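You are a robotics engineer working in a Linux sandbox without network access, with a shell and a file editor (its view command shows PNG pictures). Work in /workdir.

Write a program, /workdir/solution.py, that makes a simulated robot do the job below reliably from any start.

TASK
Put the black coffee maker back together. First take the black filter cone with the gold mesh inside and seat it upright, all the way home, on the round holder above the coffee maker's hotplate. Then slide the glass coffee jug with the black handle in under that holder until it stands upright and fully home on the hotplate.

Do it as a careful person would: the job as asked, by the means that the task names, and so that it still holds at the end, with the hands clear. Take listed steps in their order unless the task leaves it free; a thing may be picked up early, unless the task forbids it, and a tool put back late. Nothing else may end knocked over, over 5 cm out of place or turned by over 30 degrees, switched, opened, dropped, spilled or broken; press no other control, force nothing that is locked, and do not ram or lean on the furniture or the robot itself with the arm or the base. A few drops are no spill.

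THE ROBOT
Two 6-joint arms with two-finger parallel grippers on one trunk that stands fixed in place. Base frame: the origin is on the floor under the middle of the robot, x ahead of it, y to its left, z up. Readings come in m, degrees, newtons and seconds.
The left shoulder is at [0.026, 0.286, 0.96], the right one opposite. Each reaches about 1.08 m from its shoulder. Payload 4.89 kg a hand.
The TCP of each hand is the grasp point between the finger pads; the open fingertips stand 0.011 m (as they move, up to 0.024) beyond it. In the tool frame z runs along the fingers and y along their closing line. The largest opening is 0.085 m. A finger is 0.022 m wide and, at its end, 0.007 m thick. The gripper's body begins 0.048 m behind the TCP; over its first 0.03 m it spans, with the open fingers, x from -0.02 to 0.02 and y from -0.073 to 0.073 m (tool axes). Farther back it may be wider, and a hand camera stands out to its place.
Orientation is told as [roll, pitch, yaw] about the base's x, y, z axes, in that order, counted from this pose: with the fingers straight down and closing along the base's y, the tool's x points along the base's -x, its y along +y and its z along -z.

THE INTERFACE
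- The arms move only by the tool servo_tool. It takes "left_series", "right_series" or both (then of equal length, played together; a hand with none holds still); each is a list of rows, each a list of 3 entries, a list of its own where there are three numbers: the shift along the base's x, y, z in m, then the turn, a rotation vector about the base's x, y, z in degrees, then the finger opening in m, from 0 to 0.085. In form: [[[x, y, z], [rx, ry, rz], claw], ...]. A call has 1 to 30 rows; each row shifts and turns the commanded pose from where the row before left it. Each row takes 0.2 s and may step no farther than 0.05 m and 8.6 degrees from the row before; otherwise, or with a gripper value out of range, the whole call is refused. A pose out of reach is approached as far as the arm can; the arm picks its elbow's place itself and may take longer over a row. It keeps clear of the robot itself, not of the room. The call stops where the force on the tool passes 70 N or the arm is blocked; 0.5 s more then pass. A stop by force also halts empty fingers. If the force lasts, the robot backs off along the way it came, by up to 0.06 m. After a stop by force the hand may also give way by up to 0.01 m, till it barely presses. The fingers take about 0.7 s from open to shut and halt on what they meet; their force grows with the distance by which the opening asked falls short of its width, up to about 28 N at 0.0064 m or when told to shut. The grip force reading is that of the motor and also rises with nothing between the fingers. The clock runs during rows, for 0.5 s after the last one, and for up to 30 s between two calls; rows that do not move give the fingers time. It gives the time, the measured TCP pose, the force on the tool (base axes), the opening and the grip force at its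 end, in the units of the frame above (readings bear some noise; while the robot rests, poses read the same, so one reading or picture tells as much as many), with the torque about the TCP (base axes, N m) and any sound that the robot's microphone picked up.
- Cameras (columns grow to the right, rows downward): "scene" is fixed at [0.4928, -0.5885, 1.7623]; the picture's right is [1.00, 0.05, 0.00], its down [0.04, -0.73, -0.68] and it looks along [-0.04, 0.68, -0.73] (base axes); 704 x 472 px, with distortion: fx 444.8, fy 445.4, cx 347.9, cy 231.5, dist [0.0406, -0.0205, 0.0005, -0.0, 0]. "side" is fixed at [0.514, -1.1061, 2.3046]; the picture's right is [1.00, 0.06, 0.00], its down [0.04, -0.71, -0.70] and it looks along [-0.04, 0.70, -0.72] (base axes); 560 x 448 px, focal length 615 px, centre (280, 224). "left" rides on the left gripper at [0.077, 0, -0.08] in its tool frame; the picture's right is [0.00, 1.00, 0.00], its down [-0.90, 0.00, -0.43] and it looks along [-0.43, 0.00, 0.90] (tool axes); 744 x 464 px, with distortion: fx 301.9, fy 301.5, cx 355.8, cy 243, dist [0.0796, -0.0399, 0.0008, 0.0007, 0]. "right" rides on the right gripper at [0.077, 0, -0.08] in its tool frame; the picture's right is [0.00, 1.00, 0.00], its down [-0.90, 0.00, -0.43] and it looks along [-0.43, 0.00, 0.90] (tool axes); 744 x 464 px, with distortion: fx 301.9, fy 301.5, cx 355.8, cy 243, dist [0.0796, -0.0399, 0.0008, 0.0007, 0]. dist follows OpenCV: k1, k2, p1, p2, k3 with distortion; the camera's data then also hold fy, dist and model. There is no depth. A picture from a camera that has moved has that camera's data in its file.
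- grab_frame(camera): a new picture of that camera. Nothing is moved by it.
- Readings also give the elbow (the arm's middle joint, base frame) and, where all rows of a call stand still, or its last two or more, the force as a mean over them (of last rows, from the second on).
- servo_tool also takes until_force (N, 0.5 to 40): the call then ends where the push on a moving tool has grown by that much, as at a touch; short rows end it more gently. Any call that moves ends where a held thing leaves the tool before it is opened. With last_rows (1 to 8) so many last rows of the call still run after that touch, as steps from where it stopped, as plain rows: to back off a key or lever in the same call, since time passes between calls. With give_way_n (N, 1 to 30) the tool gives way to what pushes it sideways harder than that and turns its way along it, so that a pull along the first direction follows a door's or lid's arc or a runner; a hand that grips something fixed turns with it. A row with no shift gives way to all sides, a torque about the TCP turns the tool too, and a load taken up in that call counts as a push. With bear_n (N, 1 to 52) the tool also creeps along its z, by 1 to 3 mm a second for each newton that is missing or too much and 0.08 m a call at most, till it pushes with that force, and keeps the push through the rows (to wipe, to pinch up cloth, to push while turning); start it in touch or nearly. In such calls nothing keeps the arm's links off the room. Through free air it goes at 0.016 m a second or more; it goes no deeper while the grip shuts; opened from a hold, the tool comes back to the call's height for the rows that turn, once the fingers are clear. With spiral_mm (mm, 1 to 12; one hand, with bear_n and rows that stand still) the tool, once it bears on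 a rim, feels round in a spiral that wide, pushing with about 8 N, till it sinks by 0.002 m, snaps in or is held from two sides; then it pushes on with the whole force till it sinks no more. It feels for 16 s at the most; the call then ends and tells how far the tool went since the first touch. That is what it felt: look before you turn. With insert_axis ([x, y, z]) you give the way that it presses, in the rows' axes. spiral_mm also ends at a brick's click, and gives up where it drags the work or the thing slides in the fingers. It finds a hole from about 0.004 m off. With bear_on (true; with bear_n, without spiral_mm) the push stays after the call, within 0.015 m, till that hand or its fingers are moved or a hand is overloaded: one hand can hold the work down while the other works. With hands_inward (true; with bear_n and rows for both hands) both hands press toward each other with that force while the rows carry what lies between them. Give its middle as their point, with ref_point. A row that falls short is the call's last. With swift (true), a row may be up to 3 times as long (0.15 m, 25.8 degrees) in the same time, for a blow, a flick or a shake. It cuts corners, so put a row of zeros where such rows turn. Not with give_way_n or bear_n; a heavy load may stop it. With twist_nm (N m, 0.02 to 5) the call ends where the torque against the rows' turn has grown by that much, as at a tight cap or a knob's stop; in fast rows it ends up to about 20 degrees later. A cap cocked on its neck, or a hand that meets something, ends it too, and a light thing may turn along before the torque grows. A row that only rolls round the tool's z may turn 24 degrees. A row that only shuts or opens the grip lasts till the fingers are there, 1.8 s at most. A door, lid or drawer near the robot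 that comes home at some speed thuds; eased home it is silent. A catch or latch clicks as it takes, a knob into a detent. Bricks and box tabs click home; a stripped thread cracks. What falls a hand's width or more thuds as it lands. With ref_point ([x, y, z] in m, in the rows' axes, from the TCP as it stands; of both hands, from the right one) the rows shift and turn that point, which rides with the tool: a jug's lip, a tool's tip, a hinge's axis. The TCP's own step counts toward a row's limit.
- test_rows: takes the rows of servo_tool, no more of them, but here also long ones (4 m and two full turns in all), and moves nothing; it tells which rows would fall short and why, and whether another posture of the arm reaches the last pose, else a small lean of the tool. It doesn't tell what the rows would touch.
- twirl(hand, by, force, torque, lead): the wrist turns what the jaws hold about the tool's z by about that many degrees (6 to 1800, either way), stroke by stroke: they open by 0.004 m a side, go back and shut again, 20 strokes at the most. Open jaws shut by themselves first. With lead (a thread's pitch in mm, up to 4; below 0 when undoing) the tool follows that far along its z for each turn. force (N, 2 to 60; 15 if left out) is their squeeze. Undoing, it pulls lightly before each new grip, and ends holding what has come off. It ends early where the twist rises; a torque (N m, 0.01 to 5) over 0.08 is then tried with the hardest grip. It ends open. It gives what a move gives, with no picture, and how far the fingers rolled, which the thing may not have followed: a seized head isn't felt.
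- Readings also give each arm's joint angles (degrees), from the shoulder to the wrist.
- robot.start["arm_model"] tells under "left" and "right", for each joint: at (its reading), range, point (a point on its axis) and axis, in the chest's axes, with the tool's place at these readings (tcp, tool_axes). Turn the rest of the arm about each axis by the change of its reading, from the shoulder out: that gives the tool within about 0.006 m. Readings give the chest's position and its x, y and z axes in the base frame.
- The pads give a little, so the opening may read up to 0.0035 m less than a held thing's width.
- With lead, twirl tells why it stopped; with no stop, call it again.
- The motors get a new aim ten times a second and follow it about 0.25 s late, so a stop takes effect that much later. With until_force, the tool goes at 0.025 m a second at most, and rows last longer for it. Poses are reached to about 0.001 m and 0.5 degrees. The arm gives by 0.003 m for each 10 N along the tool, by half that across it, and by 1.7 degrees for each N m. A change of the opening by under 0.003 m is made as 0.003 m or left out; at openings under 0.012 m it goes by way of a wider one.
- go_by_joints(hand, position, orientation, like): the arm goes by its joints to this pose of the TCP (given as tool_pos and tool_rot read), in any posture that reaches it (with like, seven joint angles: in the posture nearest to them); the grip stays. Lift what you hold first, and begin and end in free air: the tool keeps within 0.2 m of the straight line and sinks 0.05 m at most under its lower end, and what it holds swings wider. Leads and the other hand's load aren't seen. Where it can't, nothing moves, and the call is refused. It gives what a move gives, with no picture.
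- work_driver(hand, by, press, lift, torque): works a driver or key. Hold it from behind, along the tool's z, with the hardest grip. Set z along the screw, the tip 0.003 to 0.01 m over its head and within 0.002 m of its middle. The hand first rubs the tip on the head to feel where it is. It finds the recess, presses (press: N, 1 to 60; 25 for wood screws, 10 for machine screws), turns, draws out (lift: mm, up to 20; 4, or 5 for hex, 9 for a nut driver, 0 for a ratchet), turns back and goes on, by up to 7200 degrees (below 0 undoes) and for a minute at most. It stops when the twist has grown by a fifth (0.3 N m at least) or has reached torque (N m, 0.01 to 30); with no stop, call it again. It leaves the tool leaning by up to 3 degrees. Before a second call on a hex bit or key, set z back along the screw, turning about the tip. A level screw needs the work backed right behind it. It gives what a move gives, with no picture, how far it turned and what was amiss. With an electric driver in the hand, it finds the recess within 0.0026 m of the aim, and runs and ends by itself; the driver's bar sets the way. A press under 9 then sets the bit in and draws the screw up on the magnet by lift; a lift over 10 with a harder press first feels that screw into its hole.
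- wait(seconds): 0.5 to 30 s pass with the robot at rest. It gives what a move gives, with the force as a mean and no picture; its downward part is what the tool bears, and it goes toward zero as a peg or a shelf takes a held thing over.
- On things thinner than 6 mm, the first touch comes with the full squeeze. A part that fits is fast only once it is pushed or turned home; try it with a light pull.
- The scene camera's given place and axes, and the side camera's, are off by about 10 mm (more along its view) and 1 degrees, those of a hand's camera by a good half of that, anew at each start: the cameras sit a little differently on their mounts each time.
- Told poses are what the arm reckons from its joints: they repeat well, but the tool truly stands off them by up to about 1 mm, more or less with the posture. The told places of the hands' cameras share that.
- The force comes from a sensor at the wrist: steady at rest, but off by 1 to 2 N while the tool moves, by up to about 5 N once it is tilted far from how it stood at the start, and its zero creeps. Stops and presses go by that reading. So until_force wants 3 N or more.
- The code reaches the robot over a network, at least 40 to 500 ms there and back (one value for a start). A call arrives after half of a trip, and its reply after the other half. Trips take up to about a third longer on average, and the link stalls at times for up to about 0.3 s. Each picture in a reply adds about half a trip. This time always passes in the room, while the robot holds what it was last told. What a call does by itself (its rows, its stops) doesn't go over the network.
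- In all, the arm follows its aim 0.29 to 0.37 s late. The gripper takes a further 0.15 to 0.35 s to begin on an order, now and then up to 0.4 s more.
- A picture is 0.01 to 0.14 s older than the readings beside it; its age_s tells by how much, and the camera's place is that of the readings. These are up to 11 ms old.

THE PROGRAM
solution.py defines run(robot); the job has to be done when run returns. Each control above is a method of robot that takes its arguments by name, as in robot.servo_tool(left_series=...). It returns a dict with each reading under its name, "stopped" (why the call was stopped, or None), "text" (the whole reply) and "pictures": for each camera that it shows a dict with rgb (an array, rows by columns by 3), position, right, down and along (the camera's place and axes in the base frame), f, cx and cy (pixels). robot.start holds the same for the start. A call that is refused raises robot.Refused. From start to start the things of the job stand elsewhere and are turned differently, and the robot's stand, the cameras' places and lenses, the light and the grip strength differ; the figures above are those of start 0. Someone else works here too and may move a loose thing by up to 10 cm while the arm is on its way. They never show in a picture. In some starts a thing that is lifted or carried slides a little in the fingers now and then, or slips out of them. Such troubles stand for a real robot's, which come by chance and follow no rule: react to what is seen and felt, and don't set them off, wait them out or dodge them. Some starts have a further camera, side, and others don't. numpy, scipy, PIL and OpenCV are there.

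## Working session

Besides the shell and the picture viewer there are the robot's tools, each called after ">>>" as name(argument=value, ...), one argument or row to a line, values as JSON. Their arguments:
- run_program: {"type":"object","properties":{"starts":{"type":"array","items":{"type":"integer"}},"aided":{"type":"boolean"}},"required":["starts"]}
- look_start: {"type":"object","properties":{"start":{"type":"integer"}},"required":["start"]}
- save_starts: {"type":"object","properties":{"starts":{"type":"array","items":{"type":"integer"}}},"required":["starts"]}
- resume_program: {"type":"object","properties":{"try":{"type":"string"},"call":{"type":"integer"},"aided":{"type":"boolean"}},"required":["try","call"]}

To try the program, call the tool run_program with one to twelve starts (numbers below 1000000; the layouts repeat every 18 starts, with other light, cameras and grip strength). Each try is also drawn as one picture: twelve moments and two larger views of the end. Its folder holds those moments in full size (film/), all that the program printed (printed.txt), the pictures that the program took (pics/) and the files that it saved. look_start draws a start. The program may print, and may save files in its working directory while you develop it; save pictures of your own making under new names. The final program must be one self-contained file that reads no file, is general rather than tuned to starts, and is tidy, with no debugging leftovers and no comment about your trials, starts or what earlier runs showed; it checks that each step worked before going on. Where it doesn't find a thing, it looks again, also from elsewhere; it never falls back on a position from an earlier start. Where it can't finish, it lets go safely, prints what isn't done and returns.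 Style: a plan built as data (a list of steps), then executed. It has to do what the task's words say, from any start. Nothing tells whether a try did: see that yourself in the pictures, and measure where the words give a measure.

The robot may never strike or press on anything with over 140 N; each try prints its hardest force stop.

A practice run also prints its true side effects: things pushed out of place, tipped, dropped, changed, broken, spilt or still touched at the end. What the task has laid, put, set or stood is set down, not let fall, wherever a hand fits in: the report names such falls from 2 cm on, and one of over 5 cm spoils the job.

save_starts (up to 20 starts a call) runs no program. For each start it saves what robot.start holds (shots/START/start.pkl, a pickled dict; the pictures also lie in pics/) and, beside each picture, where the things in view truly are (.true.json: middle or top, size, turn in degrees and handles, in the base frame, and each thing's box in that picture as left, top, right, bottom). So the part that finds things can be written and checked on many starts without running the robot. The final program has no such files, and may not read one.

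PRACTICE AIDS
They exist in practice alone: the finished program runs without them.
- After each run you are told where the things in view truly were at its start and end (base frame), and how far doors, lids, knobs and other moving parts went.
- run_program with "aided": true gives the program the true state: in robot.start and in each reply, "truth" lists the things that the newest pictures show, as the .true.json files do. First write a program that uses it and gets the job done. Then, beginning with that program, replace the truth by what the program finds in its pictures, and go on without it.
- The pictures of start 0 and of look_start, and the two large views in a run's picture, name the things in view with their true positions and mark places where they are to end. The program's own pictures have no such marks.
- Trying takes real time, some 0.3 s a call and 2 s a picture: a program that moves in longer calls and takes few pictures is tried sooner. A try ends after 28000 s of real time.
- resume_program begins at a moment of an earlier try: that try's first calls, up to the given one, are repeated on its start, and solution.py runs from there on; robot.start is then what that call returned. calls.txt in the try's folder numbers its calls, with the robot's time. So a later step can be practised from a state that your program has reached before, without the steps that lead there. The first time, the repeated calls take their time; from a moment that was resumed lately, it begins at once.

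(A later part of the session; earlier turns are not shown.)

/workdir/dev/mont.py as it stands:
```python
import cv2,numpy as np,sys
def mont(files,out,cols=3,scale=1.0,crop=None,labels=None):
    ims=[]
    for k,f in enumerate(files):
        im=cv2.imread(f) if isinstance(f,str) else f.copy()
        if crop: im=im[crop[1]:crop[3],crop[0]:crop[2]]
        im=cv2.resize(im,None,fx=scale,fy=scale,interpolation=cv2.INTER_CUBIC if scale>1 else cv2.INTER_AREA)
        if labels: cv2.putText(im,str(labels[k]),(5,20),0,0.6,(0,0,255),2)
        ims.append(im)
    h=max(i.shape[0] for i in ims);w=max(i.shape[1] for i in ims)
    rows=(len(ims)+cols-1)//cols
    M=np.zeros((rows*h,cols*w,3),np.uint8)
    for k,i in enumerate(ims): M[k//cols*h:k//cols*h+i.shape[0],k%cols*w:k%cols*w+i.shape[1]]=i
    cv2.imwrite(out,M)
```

View /workdir/dev/m1.png

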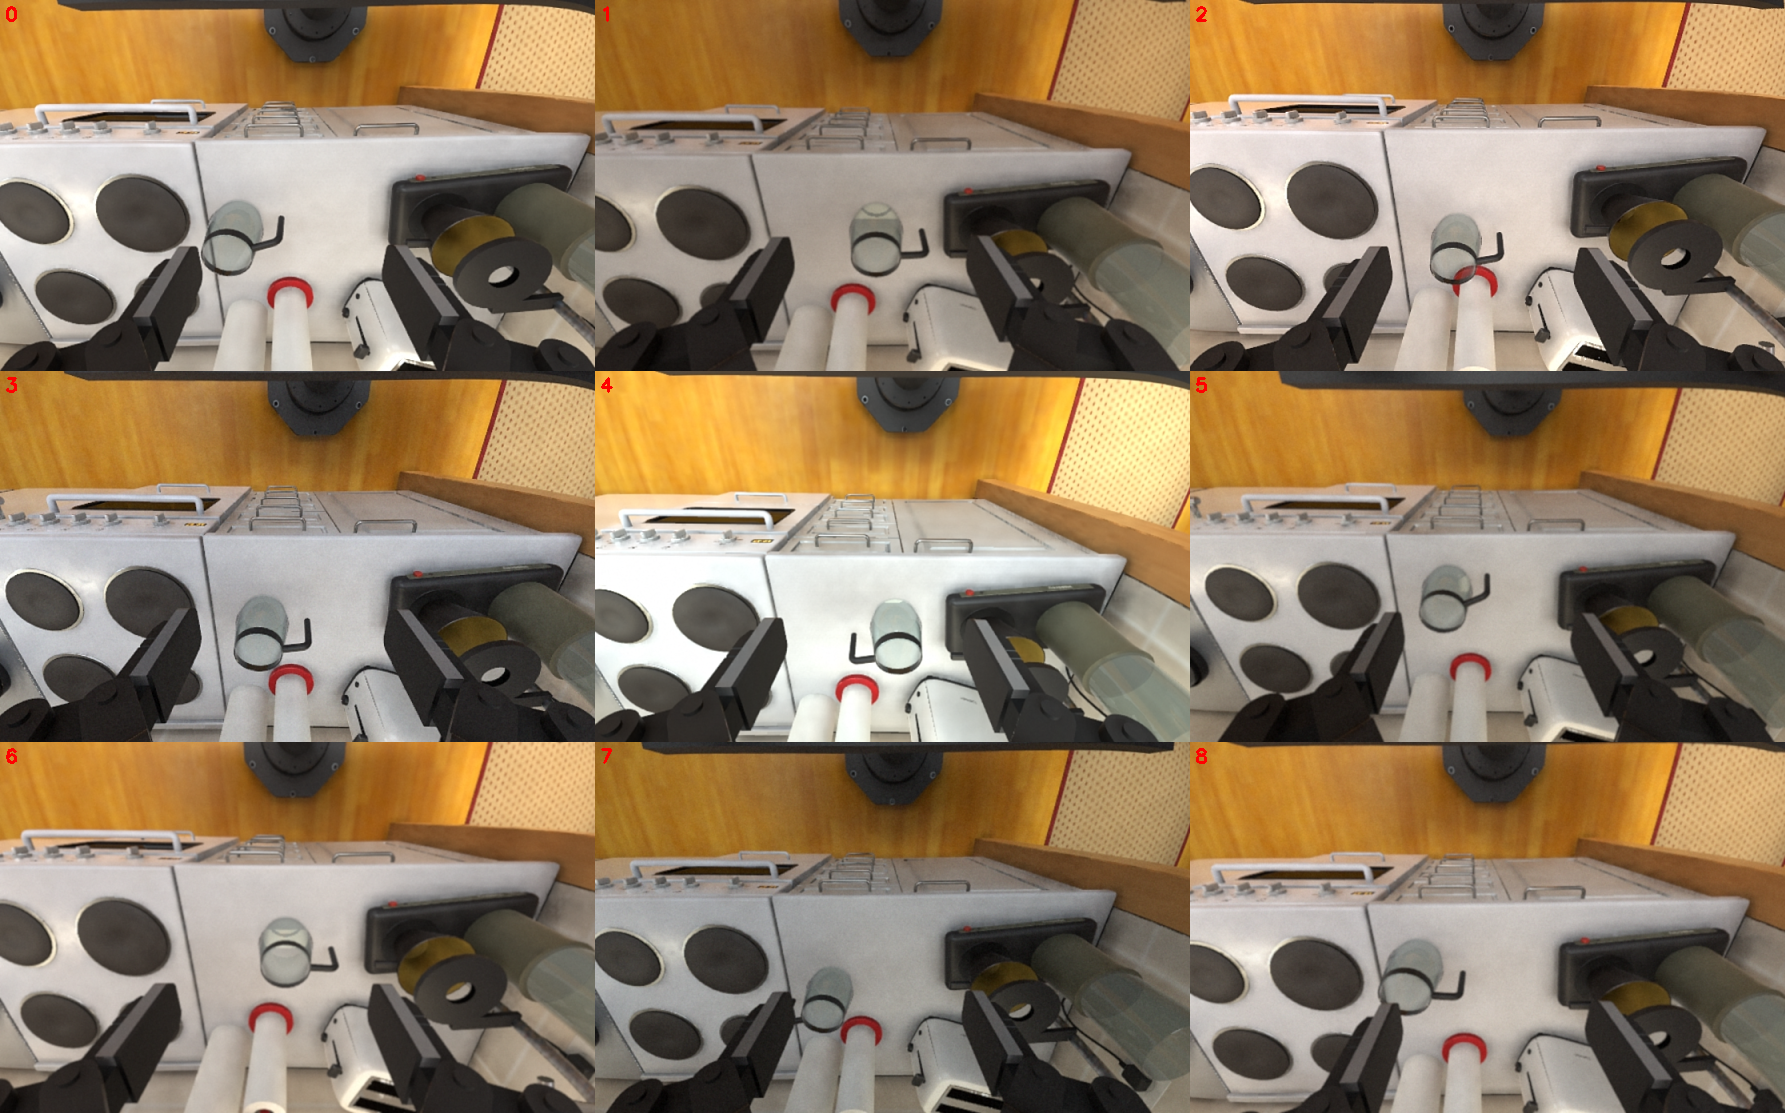

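View /workdir/dev/m2.png

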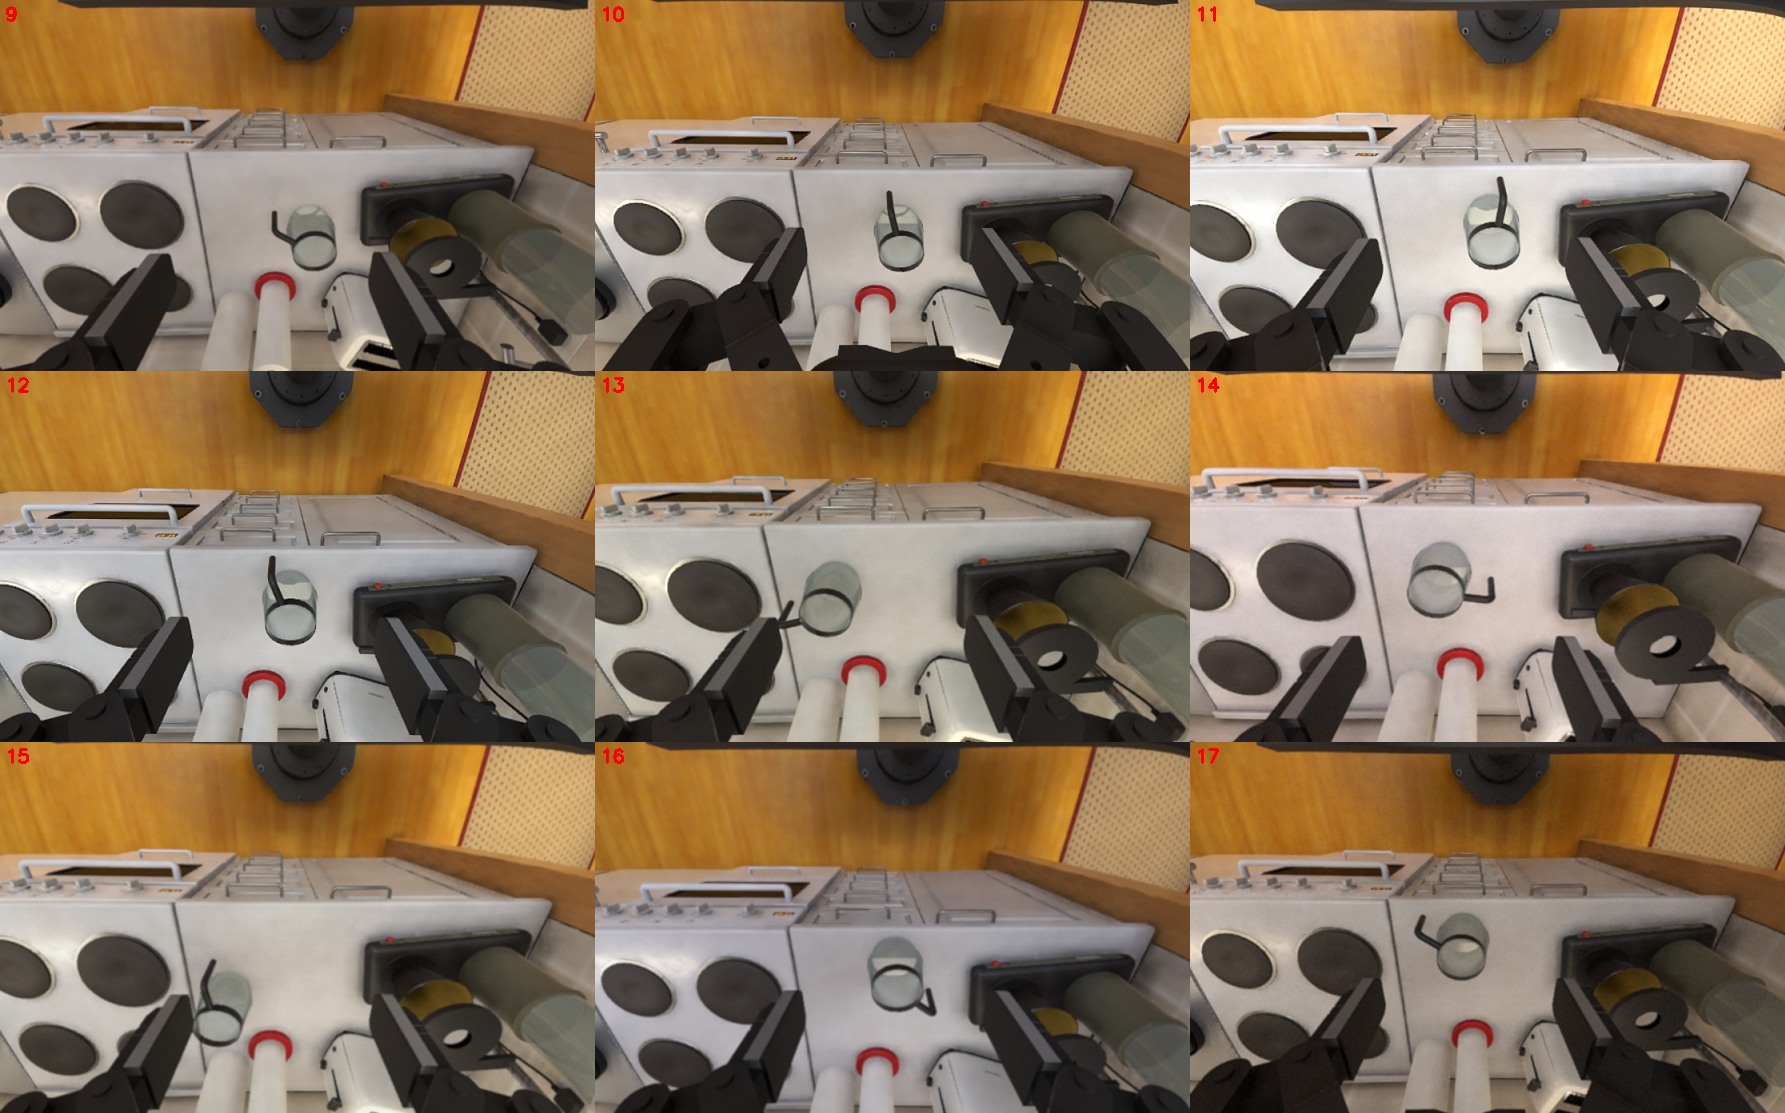

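View /workdir/dev/m3.png

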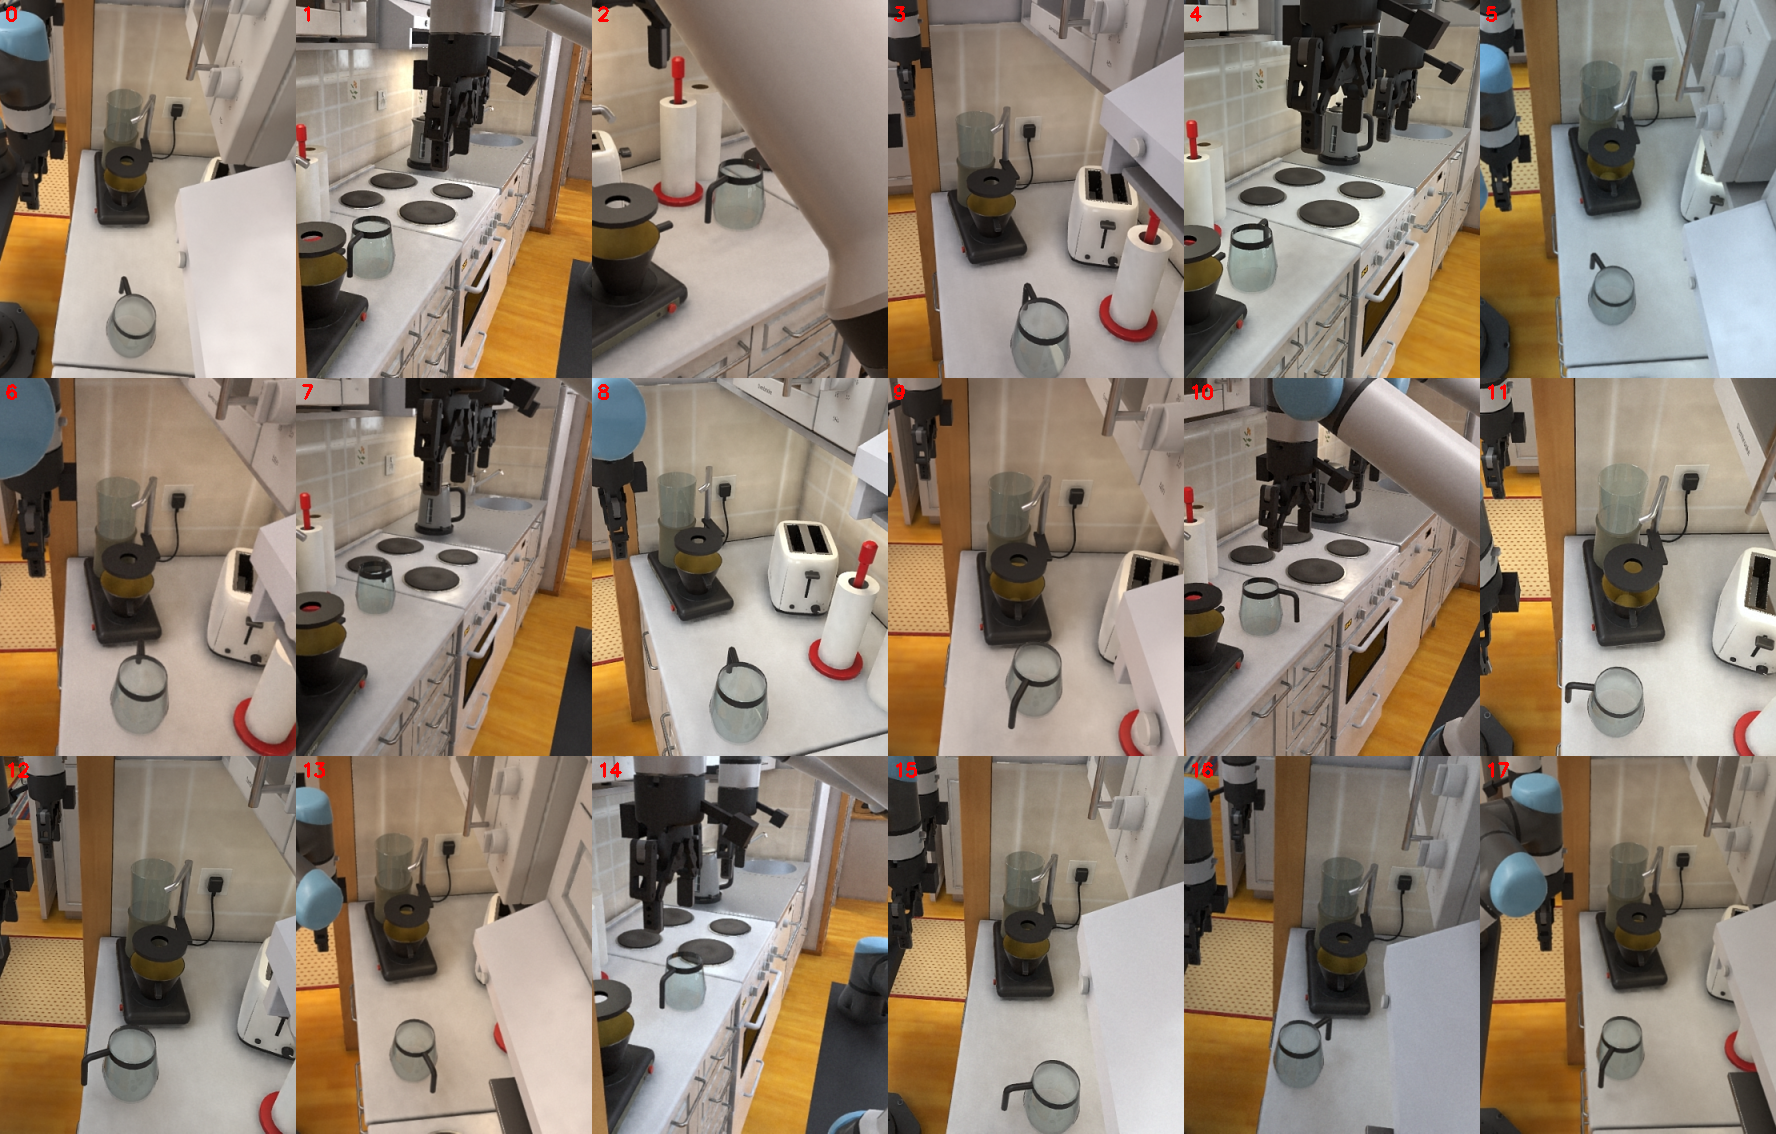

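```bash
cd /workdir/dev; python3 -c "
from mont import *
import json
ims=[]
for i,c in [(2,'scene'),(1,'scene'),(8,'scene'),(11,'scene'),(1,'side'),(4,'side'),(8,'left'),(14,'right')]:
    im=cv2.imread(f'../shots/{i}/pics/000_{c}.png')
    t=json.load(open(f'../shots/{i}/pics/000_{c}.true.json'))['things']
    b=[o['box'] for o in t if 'mesh' in o['name'] and 'box' in o]
    if not b: continue
    b=b[0];cx=(b[0]+b[2])//2;cy=(b[1]+b[3])//2-20
    im=cv2.copyMakeBorder(im,200,200,200,200,0)
    ims.append(im[cy+200-110:cy+200+110,cx+200-90:cx+200+90])
mont(ims,'m1.png',4,2.5)
"; for i in 0 1 2 3 4 5 6 7 8 9 10 11; do cat ../shots/$i/pics/000_right.json; echo; done
```

```text
{"position": [0.289, -0.128, 1.3684], "right": [-0.0044, 1.0, 0.0], "down": [0.9027, 0.0039, 0.4303], "along": [0.4303, 0.0019, -0.9027], "f": 301.9, "cx": 355.8, "cy": 243.0, "fy": 301.5, "dist": [0.0796, -0.0399, 0.0008, 0.0007, 0], "model": "radial", "age_s": 0.083}
{"position": [0.3059, -0.0568, 1.368], "right": [0.0012, 1.0, -0.0003], "down": [0.903, -0.001, 0.4297], "along": [0.4297, -0.0008, -0.903], "f": 301.9, "cx": 355.8, "cy": 243.0, "fy": 301.5, "dist": [0.0796, -0.0399, 0.0008, 0.0007, 0], "model": "radial", "age_s": 0.045}
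{"position": [0.3052, -0.0687, 1.3945], "right": [0.001, 1.0, 0.0009], "down": [0.9026, -0.0013, 0.4305], "along": [0.4305, 0.0004, -0.9026], "f": 301.9, "cx": 355.8, "cy": 243.0, "fy": 301.5, "dist": [0.0796, -0.0399, 0.0008, 0.0007, 0], "model": "radial", "age_s": 0.035}
{"position": [0.288, -0.1354, 1.3682], "right": [0.0007, 1.0, 0.0003], "down": [0.9023, -0.0008, 0.431], "along": [0.431, 0.0, -0.9023], "f": 301.9, "cx": 355.8, "cy": 243.0, "fy": 301.5, "dist": [0.0796, -0.0399, 0.0008, 0.0007, 0], "model": "radial", "age_s": 0.014}
{"position": [0.2937, -0.1173, 1.3683], "right": [0.0001, 1.0, -0.0007], "down": [0.9025, 0.0002, 0.4307], "along": [0.4307, -0.0008, -0.9025], "f": 301.9, "cx": 355.8, "cy": 243.0, "fy": 301.5, "dist": [0.0796, -0.0399, 0.0008, 0.0007, 0], "model": "radial", "age_s": 0.022}
{"position": [0.2792, -0.1526, 1.4012], "right": [-0.0006, 1.0, -0.0011], "down": [0.9038, 0.001, 0.428], "along": [0.428, -0.0007, -0.9038], "f": 301.9, "cx": 355.8, "cy": 243.0, "fy": 301.5, "dist": [0.0796, -0.0399, 0.0008, 0.0007, 0], "model": "radial", "age_s": 0.023}
{"position": [0.3082, -0.0421, 1.3982], "right": [-0.0009, 1.0, 0.0002], "down": [0.902, 0.0007, 0.4316], "along": [0.4316, 0.0006, -0.902], "f": 301.9, "cx": 355.8, "cy": 243.0, "fy": 301.5, "dist": [0.0796, -0.0399, 0.0008, 0.0007, 0], "model": "radial", "age_s": 0.052}
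{"position": [0.305, -0.0711, 1.4194], "right": [0.0002, 1.0, 0.0017], "down": [0.9024, -0.0009, 0.4309], "along": [0.4309, 0.0015, -0.9024], "f": 301.9, "cx": 355.8, "cy": 243.0, "fy": 301.5, "dist": [0.0796, -0.0399, 0.0008, 0.0007, 0], "model": "radial", "age_s": 0.083}
{"position": [0.3004, -0.0895, 1.3682], "right": [-0.0006, 1.0, 0.0014], "down": [0.9035, -0.0, 0.4285], "along": [0.4285, 0.0015, -0.9036], "f": 301.9, "cx": 355.8, "cy": 243.0, "fy": 301.5, "dist": [0.0796, -0.0399, 0.0008, 0.0007, 0], "model": "radial", "age_s": 0.048}
{"position": [0.2981, -0.1024, 1.4326], "right": [-0.0005, 1.0, -0.0007], "down": [0.903, 0.0008, 0.4295], "along": [0.4295, -0.0004, -0.903], "f": 301.9, "cx": 355.8, "cy": 243.0, "fy": 301.5, "dist": [0.0796, -0.0399, 0.0008, 0.0007, 0], "model": "radial", "age_s": 0.03}
{"position": [0.3078, -0.0569, 1.4031], "right": [0.0011, 1.0, 0.0014], "down": [0.903, -0.0015, 0.4297], "along": [0.4297, 0.0008, -0.903], "f": 301.9, "cx": 355.8, "cy": 243.0, "fy": 301.5, "dist": [0.0796, -0.0399, 0.0008, 0.0007, 0], "model": "radial", "age_s": 0.031}
{"position": [0.2812, -0.1477, 1.3683], "right": [-0.0019, 1.0, 0.0], "down": [0.9019, 0.0017, 0.4318], "along": [0.4318, 0.0008, -0.9019], "f": 301.9, "cx": 355.8, "cy": 243.0, "fy": 301.5, "dist": [0.0796, -0.0399, 0.0008, 0.0007, 0], "model": "radial", "age_s": 0.113}
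```

View /workdir/dev/m1.png

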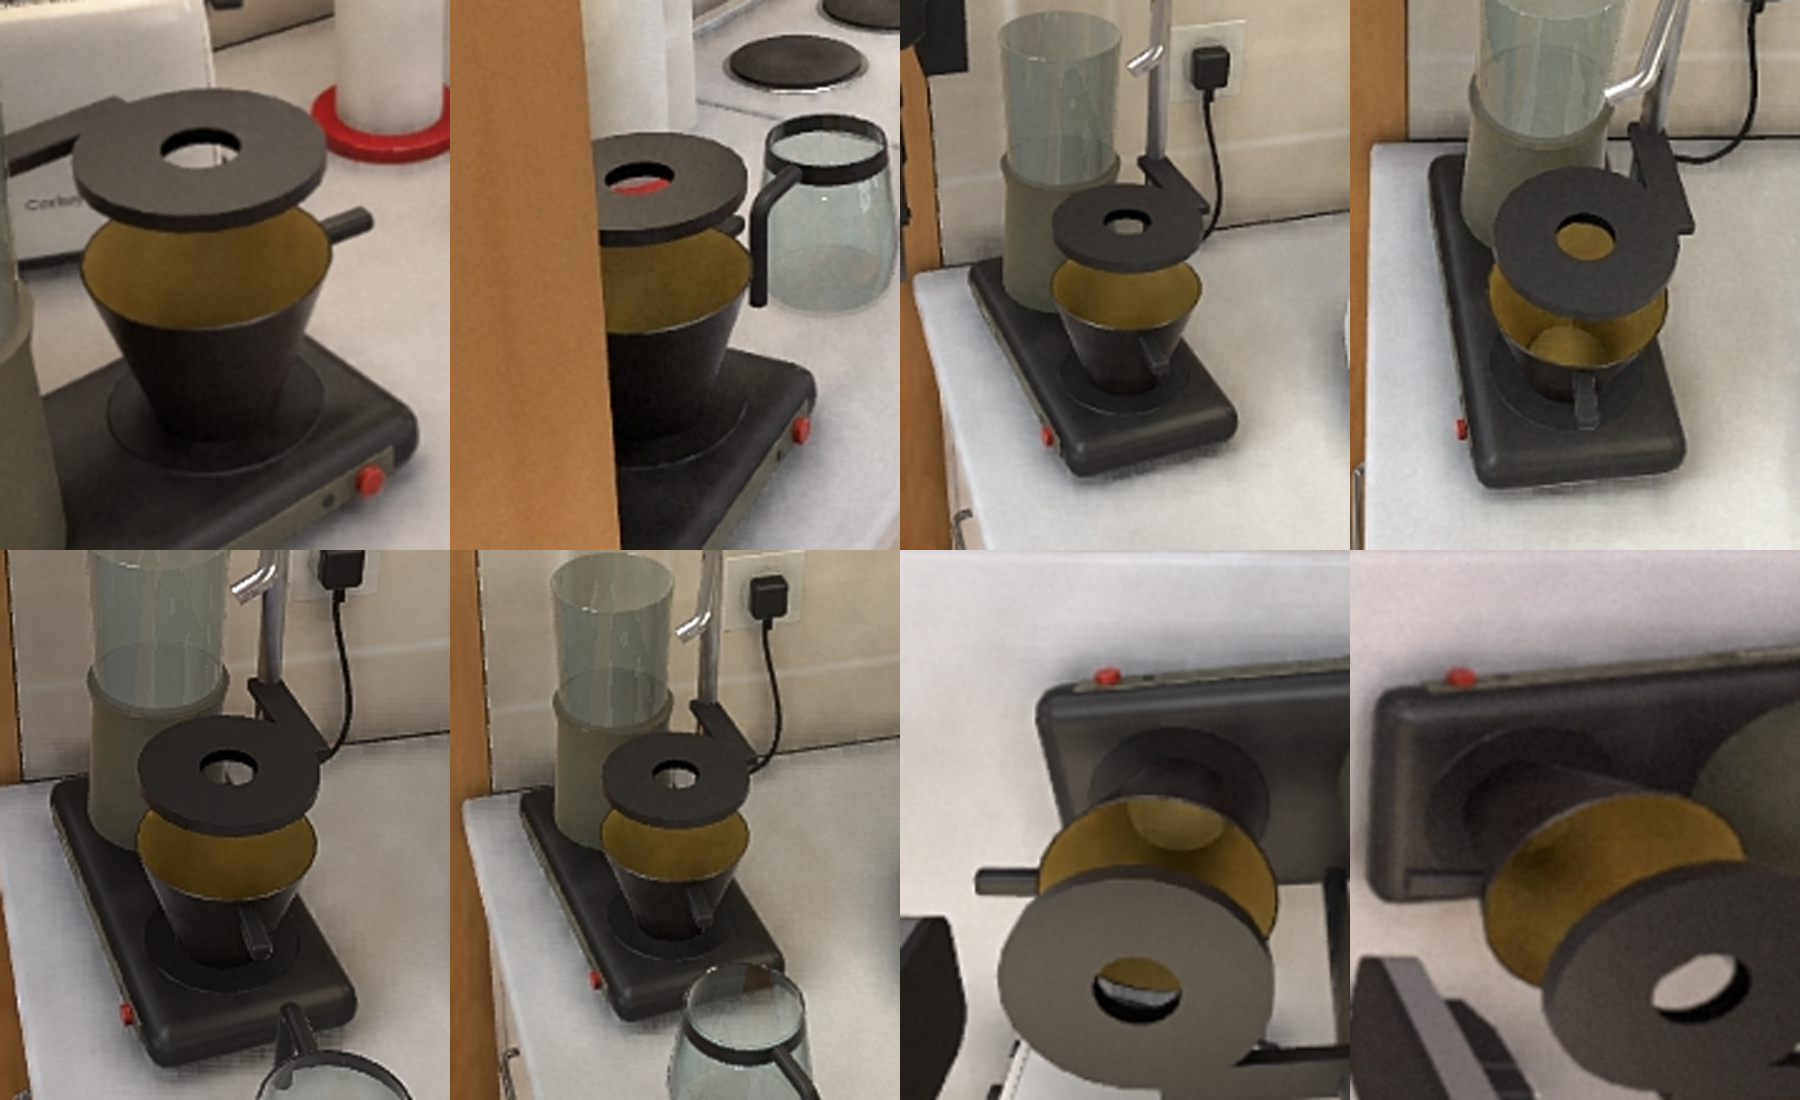

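```bash
cd /workdir/dev; cat > kin.py <<'E'
import numpy as np,pickle
from scipy.spatial.transform import Rotation as Rot
R0=np.diag([-1.,1,-1])
def rpy2R(r): return Rot.from_euler('xyz',r,degrees=True).as_matrix()@R0
def R2rpy(R): return Rot.from_matrix(R@R0.T).as_euler('xyz',degrees=True)
class Arm:
    def __init__(s,start,hand):
        m=start['arm_model'][hand]; s.idx=[0,1,3,4,5,6]
        c=np.array(start['chest position'])
        s.at=np.array(m['at'])[s.idx]; s.rng=np.array(m['range'])[s.idx]
        s.pt=np.array(m['point'])[s.idx]+c; s.ax=np.array(m['axis'])[s.idx]; s.ax/=np.linalg.norm(s.ax,axis=1)[:,None]
        s.tcp=np.array(m['tcp'])+c; s.R=np.array(m['tool_axes']).T
    def fk(s,q):
        R=np.eye(3);t=np.zeros(3);P=[];A=[]
        for i in range(6):
            P.append(R@s.pt[i]+t);A.append(R@s.ax[i])
            Ri=Rot.from_rotvec(s.ax[i]*np.radians(q[i]-s.at[i])).as_matrix()
            t=t+R@(s.pt[i]-Ri@s.pt[i]);R=R@Ri
        return R@s.tcp+t,R@s.R,np.array(P),np.array(A)
    def ik(s,p,R,q,it=30):
        q=np.array(q,float)
        for _ in range(it):
            pp,RR,P,A=s.fk(q)
            e=np.r_[p-pp,Rot.from_matrix(R@RR.T).as_rotvec()]
            if np.linalg.norm(e)<1e-4: return q,True
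            J=np.vstack([np.cross(A,pp-P).T,A.T])
            d=J.T@np.linalg.solve(J@J.T+1e-5*np.eye(6),e)
            d*=min(1,0.3/np.abs(d).max())
            q+=np.degrees(d)
        return q,False
    def follow(s,q,p,R,n=20):
        p0,Ra,_,_=s.fk(q); rv=Rot.from_matrix(R@Ra.T).as_rotvec(); qs=[]
        for k in range(1,n+1):
            q,ok=s.ik(p0+(p-p0)*k/n,Rot.from_rotvec(rv*k/n).as_matrix()@Ra,q); qs.append(q)
        return np.array(qs),ok
def tool(az,tilt,flip=False):
    """fingers lean by tilt toward azimuth az; camera on that (upper) side, or lower side if flip"""
    a,t=np.radians([az,tilt]); h=np.array([np.cos(a),np.sin(a),0]);up=np.array([0,0,1.])
    z=h*np.sin(t)-up*np.cos(t); x=h*np.cos(t)+up*np.sin(t)
    if flip:x=-x
    return np.c_[x,np.cross(z,x),z]
def load(i): return pickle.load(open(f'/workdir/shots/{i}/start.pkl','rb'))
E
python3 -c "
from kin import *
np.set_printoptions(precision=3,suppress=True,linewidth=200)
s=load(0);a=Arm(s,'right')
for az,tilt,p in [(90,0,(.548,.085,1.03)),(90,30,(.548,.085,1.03)),(90,45,(.548,.085,1.03)),(90,60,(.548,.085,1.03)),(90,45,(.548,.085,1.19)),(90,60,(.548,.085,1.19)),(90,80,(.548,.085,1.19)),(45,45,(.48,.1,1.05)),(10,45,(.45,.17,1.05)),(10,45,(.45,-.1,1.0)),(110,45,(.68,-.3,1.0)),(270,0,(.55,-.15,1.0)),(229,0,(.55,-.15,1.0)),(300,0,(.55,-.15,1.0))]:
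    qs,ok=a.follow(a.at,np.array(p),tool(az,tilt));P=a.fk(qs[-1])[2]
    print(az,tilt,p,ok,qs[-1].round(0),'elbow',P[2],'w1',P[3],'w2',P[4])
"

```

```text
90 0 (0.548, 0.085, 1.03) True [ 35.  28.  71.  99.  90. 125.] elbow [ 0.222 -0.298  1.334] w1 [ 0.539 -0.076  1.272] w2 [0.466 0.028 1.272]
90 30 (0.548, 0.085, 1.03) True [ 26.  20.  92. 126.  63. 119.] elbow [ 0.187 -0.351  1.36 ] w1 [ 0.516 -0.192  1.215] w2 [ 0.461 -0.078  1.215]
90 45 (0.548, 0.085, 1.03) True [ 21.  19. 100. 140.  49. 119.] elbow [ 0.189 -0.362  1.361] w1 [ 0.506 -0.239  1.167] w2 [ 0.46  -0.12   1.167]
90 60 (0.548, 0.085, 1.03) True [ 18.  22. 107. 157.  34. 122.] elbow [ 0.213 -0.364  1.353] w1 [ 0.502 -0.272  1.105] w2 [ 0.464 -0.151  1.105]
90 45 (0.548, 0.085, 1.19) True [ 21.  13.  84. 117.  49. 119.] elbow [ 0.144 -0.38   1.375] w1 [ 0.506 -0.239  1.327] w2 [ 0.46  -0.12   1.327]
90 60 (0.548, 0.085, 1.19) True [ 18.  12.  94. 134.  34. 122.] elbow [ 0.143 -0.386  1.375] w1 [ 0.502 -0.272  1.265] w2 [ 0.464 -0.151  1.265]
90 80 (0.548, 0.085, 1.19) True [ 15.  21. 101. 177.  18. 146.] elbow [ 0.203 -0.375  1.358] w1 [ 0.525 -0.291  1.15 ] w2 [ 0.493 -0.168  1.15 ]
45 45 (0.48, 0.1, 1.05) True [ 38.  12. 113. 170.  85. 175.] elbow [ 0.126 -0.36   1.376] w1 [ 0.38  -0.165  1.151] w2 [ 0.303 -0.064  1.151]
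10 45 (0.45, 0.17, 1.05) True [ 56.  22.  96. 154. 120. 216.] elbow [ 0.146 -0.282  1.353] w1 [0.34  0.001 1.164] w2 [0.235 0.073 1.164]
10 45 (0.45, -0.1, 1.0) True [ 31.  -1. 137. 179. 105. 195.] elbow [ 0.051 -0.417  1.385] w1 [ 0.284 -0.276  1.103] w2 [ 0.219 -0.167  1.103]
110 45 (0.68, -0.3, 1.0) True [-15.  29.  78.  77.  55.  45.] elbow [ 0.259 -0.465  1.333] w1 [ 0.622 -0.561  1.221] w2 [ 0.655 -0.439  1.221]
270 0 (0.55, -0.15, 1.0) True [ 15.  10. 100. 110.  90. -75.] elbow [ 0.131 -0.393  1.378] w1 [ 0.486 -0.299  1.242] w2 [ 0.453 -0.176  1.242]
229 0 (0.55, -0.15, 1.0) True [ 15.  10. 100. 110.  90. -34.] elbow [ 0.131 -0.393  1.378] w1 [ 0.486 -0.299  1.242] w2 [ 0.453 -0.176  1.242]
300 0 (0.55, -0.15, 1.0) True [  15.   10.  100.  110.   90. -105.] elbow [ 0.131 -0.393  1.378] w1 [ 0.486 -0.299  1.242] w2 [ 0.454 -0.176  1.242]
```

```bash
cd /workdir; cat > dev/base.py <<'E'
import numpy as np, pickle
from scipy.spatial.transform import Rotation as Rot
R0=np.diag([-1.,1,-1])
def rpy2R(r): return Rot.from_euler('xyz',r,degrees=True).as_matrix()@R0
def tool(az,tilt,flip=False):
    a,t=np.radians([az,tilt]); h=np.array([np.cos(a),np.sin(a),0]);up=np.array([0,0,1.])
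    z=h*np.sin(t)-up*np.cos(t); x=h*np.cos(t)+up*np.sin(t)
    if flip:x=-x
    return np.c_[x,np.cross(z,x),z]
class B:
    def __init__(s,robot):
        s.r=robot; s.last=robot.start; s.claw={'left':.085,'right':.085}; s.log=[]
    def pose(s,h): return np.array(s.last[h+'_tool_pos']),rpy2R(s.last[h+'_tool_rot'])
    def move(s,h,p,R=None,claw=None,step=.04,ang=8,hold=1,**kw):
        p0,Ra=s.pose(h)
        if R is None:R=Ra
        if claw is not None:s.claw[h]=claw
        d=np.array(p)-p0; rv=Rot.from_matrix(R@Ra.T).as_rotvec(degrees=True)
        n=int(max(1,np.ceil(np.linalg.norm(d)/step),np.ceil(np.linalg.norm(rv)/ang)))
        rows=[[list(d/n),list(rv/n),s.claw[h]]]*n+[[[0,0,0],[0,0,0],s.claw[h]]]*hold
        for i in range(0,len(rows),30):
            s.last=s.r.servo_tool(**{h+'_series':rows[i:i+30]},**kw)
            if s.last['stopped']: print('STOPPED',s.last['stopped']);break
        s.show(h)
        return s.last
    def show(s,h): print(h,s.last['clock'],[s.last[h+'_'+k] for k in ('tool_pos','tool_rot','force','moment','opening','gripper_force','joint angles')],list(s.last.get('pictures',{})))
    def snap(s,h):
        o=s.r.grab_frame(camera=h); s.log.append(o); return o
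    def truth(s,name):
        t=s.r.start['truth']; t=t['things'] if isinstance(t,dict) else t
        return [o for o in t if o['name']==name][0]
    def save(s): pickle.dump(s.log,open('log.pkl','wb'))
E
cat dev/base.py > solution.py; cat >> solution.py <<'E'
def run(robot):
    b=B(robot)
    print(robot.start['truth'])
    H=np.array(b.truth('coffee maker filter seat')['top']);H[2]=0
    o=b.move('left',H+[-.25,.05,1.2],tool(0,35,True)); print(o['text']); 
    o=b.snap('left'); print(o.keys(), o['text'])
    b.move('left',H+[-.2,0,1.1],tool(0,62,True)); b.snap('left')
    b.move('left',H+[-.16,-.06,1.06],tool(0,62,True)); b.snap('left')
    b.move('left',H+[-.16,-.06,1.25],tool(0,62,True)); b.snap('left')
    b.move('left',H+[-.25,.15,1.35],tool(0,0,True))
    b.move('right',H+[-.1,-.25,1.2],tool(90,0)); b.snap('right')
    b.move('right',H+[0,-.2,1.15],tool(90,45)); b.snap('right')
    b.move('right',H+[0,-.15,1.1],tool(90,45)); b.snap('right')
    b.move('right',H+[0,-.13,1.07],tool(90,45)); b.snap('right')
    b.move('right',H+[0,-.13,1.2],tool(90,45)); b.snap('right')
    b.move('right',H+[0,-.13,1.22],tool(90,70)); b.snap('right')
    b.move('right',H+[0,-.3,1.15],tool(90,20)); b.snap('right')
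    b.move('right',H+[-.05,-.3,1.12],tool(180,0)); b.snap('right')
    b.move('right',H+[-.12,-.38,1.08],tool(0,55,True)); b.snap('right')
    b.move('right',H+[-.22,-.25,1.25],tool(0,70,True)); b.snap('right')
    b.save()
E
```

```text
(no output)
```

>>> run_program(
  starts=[0],
  aided=true,
)

```text
start 0: the program ran to its end; ended at 41 s after 29 calls; force stops 0; side effects: none; picture: runs/002_start0/film.png
truly, at the start (base frame, m): permanent mesh coffee filter middle [0.548, 0.152, 0.988], turned -90.0 degrees; coffee maker filter seat top [0.548, 0.17, 1.098], turned -84.0 degrees; coffee jug middle [0.567, -0.215, 0.962], turned 104.0 degrees; coffee maker hotplate top [0.548, 0.17, 0.94], turned -84.0 degrees; coffee maker water tank middle [0.531, 0.329, 1.133], turned -84.0 degrees; microwave timer dial middle [0.633, -0.154, 1.529], turned to 0.0 degrees (shut 0.0, open 300.0); hood light button middle [0.566, -0.39, 1.476], slid to -0.0 (shut 0.0, open 0.003); microwave door middle [0.661, 0.081, 1.576], turned to 0.0 degrees (shut 0.0, open 100.0); microwave power dial middle [0.633, -0.154, 1.634], turned to 180.0 degrees (shut 0.0, open 180.0)
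truly, at the end (base frame, m): permanent mesh coffee filter middle [0.548, 0.152, 0.988], turned -90.0 degrees; coffee maker filter seat top [0.548, 0.17, 1.098], turned -84.0 degrees; coffee jug middle [0.567, -0.215, 0.962], turned 104.0 degrees; coffee maker hotplate top [0.548, 0.17, 0.94], turned -84.0 degrees; coffee maker water tank middle [0.531, 0.329, 1.133], turned -84.0 degrees; coffee maker switch middle [0.468, 0.127, 0.921], slid to -0.0 (shut 0.0, open 0.003); microwave timer dial middle [0.633, -0.154, 1.529], turned to 0.0 degrees (shut 0.0, open 300.0)
truly, parts that move: microwave timer dial turns from 0 (shut) to 300 (open) degrees: 0 at the start, 0 to 0 on the way, 0 at the end; hood light button slides from 0 (shut) to 3 (open) mm: -0 at the start, -0 to -0 on the way, -0 at the end; microwave door turns from 0 (shut) to 100 (open) degrees: 0 at the start, 0 to 0 on the way, 0 at the end; microwave power dial turns from 0 (shut) to 180 (open) degrees: 180 at the start, 180 to 180 on the way, 180 at the end; coffee maker switch slides from 0 (shut) to 3 (open) mm: -0 at the start, -0 to -0 on the way, -0 at the end; toaster lever slides from 0 (shut) to 72 (open) mm: -0 at the start, -0 to -0 on the way, -0 at the end; cutlery drawer slides from 0 (shut) to 408 (open) mm: 0 at the start, 0 to 0 on the way, 0 at the end; toaster cancel button slides from 0 (shut) to 2 (open) mm: -0 at the start, -0 to -0 on the way, -0 at the end
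]
right_elbow: [0.001, -0.44, 1.38]
left joints allow a turn about the tool's z of: [190.0, -150.0]
chest position: [-0.0002, 0.0001, 0.96]
chest axes: [[1.0, 0.0, -0.0001], [0.0, 1.0, 0.0001], [0.0001, -0.0001, 1.0]]
dict_keys(['stopped', 'text', 'taken', 'truth', 'pictures']) taken
left 4.4 [[0.3479, 0.1696, 1.1008], [-0.3, -62.0, 0.2], [1.3, -0.9, 0.6], [0.11, 0.22, 0.14], 0.0852, 0.0, [42.5, -22.0, 0.0, 146.2, 178.5, 126.5, 23.3]] []
left 6.5 [[0.388, 0.1101, 1.0599], [-0.3, -62.0, 0.2], [1.3, -0.4, 0.8], [0.07, 0.25, 0.08], 0.0852, 0.0, [45.7, -3.0, 0.0, 140.8, 190.5, 129.1, 25.8]] []
left 9.2 [[0.3881, 0.1097, 1.25], [0.8, -62.0, -0.8], [1.4, -0.9, -0.2], [0.09, 0.12, 0.12], 0.0852, 0.2, [45.9, -19.6, 0.0, 120.8, 153.8, 129.5, 25.5]] []
left 12.4 [[0.2975, 0.32, 1.3497], [-0.1, 0.0, 0.0], [0.1, -0.5, -0.3], [0.08, 0.0, 0.01], 0.0852, 0.0, [-8.7, -25.6, 0.0, 76.2, 50.6, 89.9, -8.7]] []
right 16.0 [[0.4486, -0.0789, 1.2005], [-0.1, 0.3, -90.2], [-1.0, -0.8, -0.4], [0.09, -0.18, 0.02], 0.0852, 0.0, [26.1, 1.5, 0.0, 80.1, 81.6, 89.7, 116.3]] []
right 18.8 [[0.5484, -0.0304, 1.1501], [0.0, 44.6, -89.9], [-2.0, 0.9, -0.1], [-0.1, -0.24, -0.19], 0.0852, 0.0, [9.7, 4.8, 0.0, 96.5, 110.7, 46.2, 103.3]] []
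right 20.7 [[0.5475, 0.0198, 1.0999], [-0.1, 45.0, -89.9], [-1.3, 0.6, -0.8], [0.01, -0.17, -0.12], 0.0852, 0.1, [14.9, 10.1, 0.0, 99.6, 124.0, 46.8, 110.5]] []
right 22.6 [[0.5479, 0.0398, 1.0698], [0.3, 45.3, -90.0], [-1.4, 0.7, 0.2], [-0.11, -0.17, -0.15], 0.0852, 0.0, [16.9, 13.2, 0.0, 101.3, 131.3, 47.3, 113.7]] []
right 24.9 [[0.5479, 0.0405, 1.2004], [0.3, 45.2, -90.0], [-1.2, 0.6, -0.9], [0.02, -0.15, -0.13], 0.0852, 0.2, [17.0, 8.6, 0.0, 86.9, 112.3, 47.4, 113.7]] []
right 27.3 [[0.5484, 0.0397, 1.2196], [-0.3, 69.8, -89.9], [-2.1, 1.0, -1.2], [0.13, -0.13, -0.28], 0.0852, 0.0, [11.1, 8.6, 0.0, 99.5, 134.9, 22.8, 118.8]] []
right 30.3 [[0.5474, -0.1299, 1.1512], [0.1, 20.2, -89.9], [-0.9, 1.0, -0.7], [-0.12, -0.13, -0.03], 0.0852, 0.0, [8.3, 2.7, 0.0, 89.0, 94.9, 70.1, 98.8]] []
right 34.3 [[0.4981, -0.1294, 1.1191], [-0.1, -0.2, -0.1], [-0.6, 0.6, -0.4], [-0.08, -0.13, 0.01], 0.0852, 0.0, [18.9, 2.3, 0.0, 91.2, 93.6, 90.1, 19.0]] []
right 37.2 [[0.4282, -0.2101, 1.0801], [0.3, -54.9, 0.0], [0.0, 0.0, 0.2], [0.0, 0.04, 0.02], 0.0852, 0.2, [20.9, -21.1, 0.0, 144.7, 176.8, 106.6, 12.3]] []
right 40.0 [[0.3281, -0.0797, 1.2495], [-0.2, -70.1, -0.1], [-0.2, -1.6, -1.0], [0.13, -0.15, 0.23], 0.0852, 0.1, [60.3, -16.0, 0.0, 123.4, 161.0, 144.9, 31.0]] []
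```

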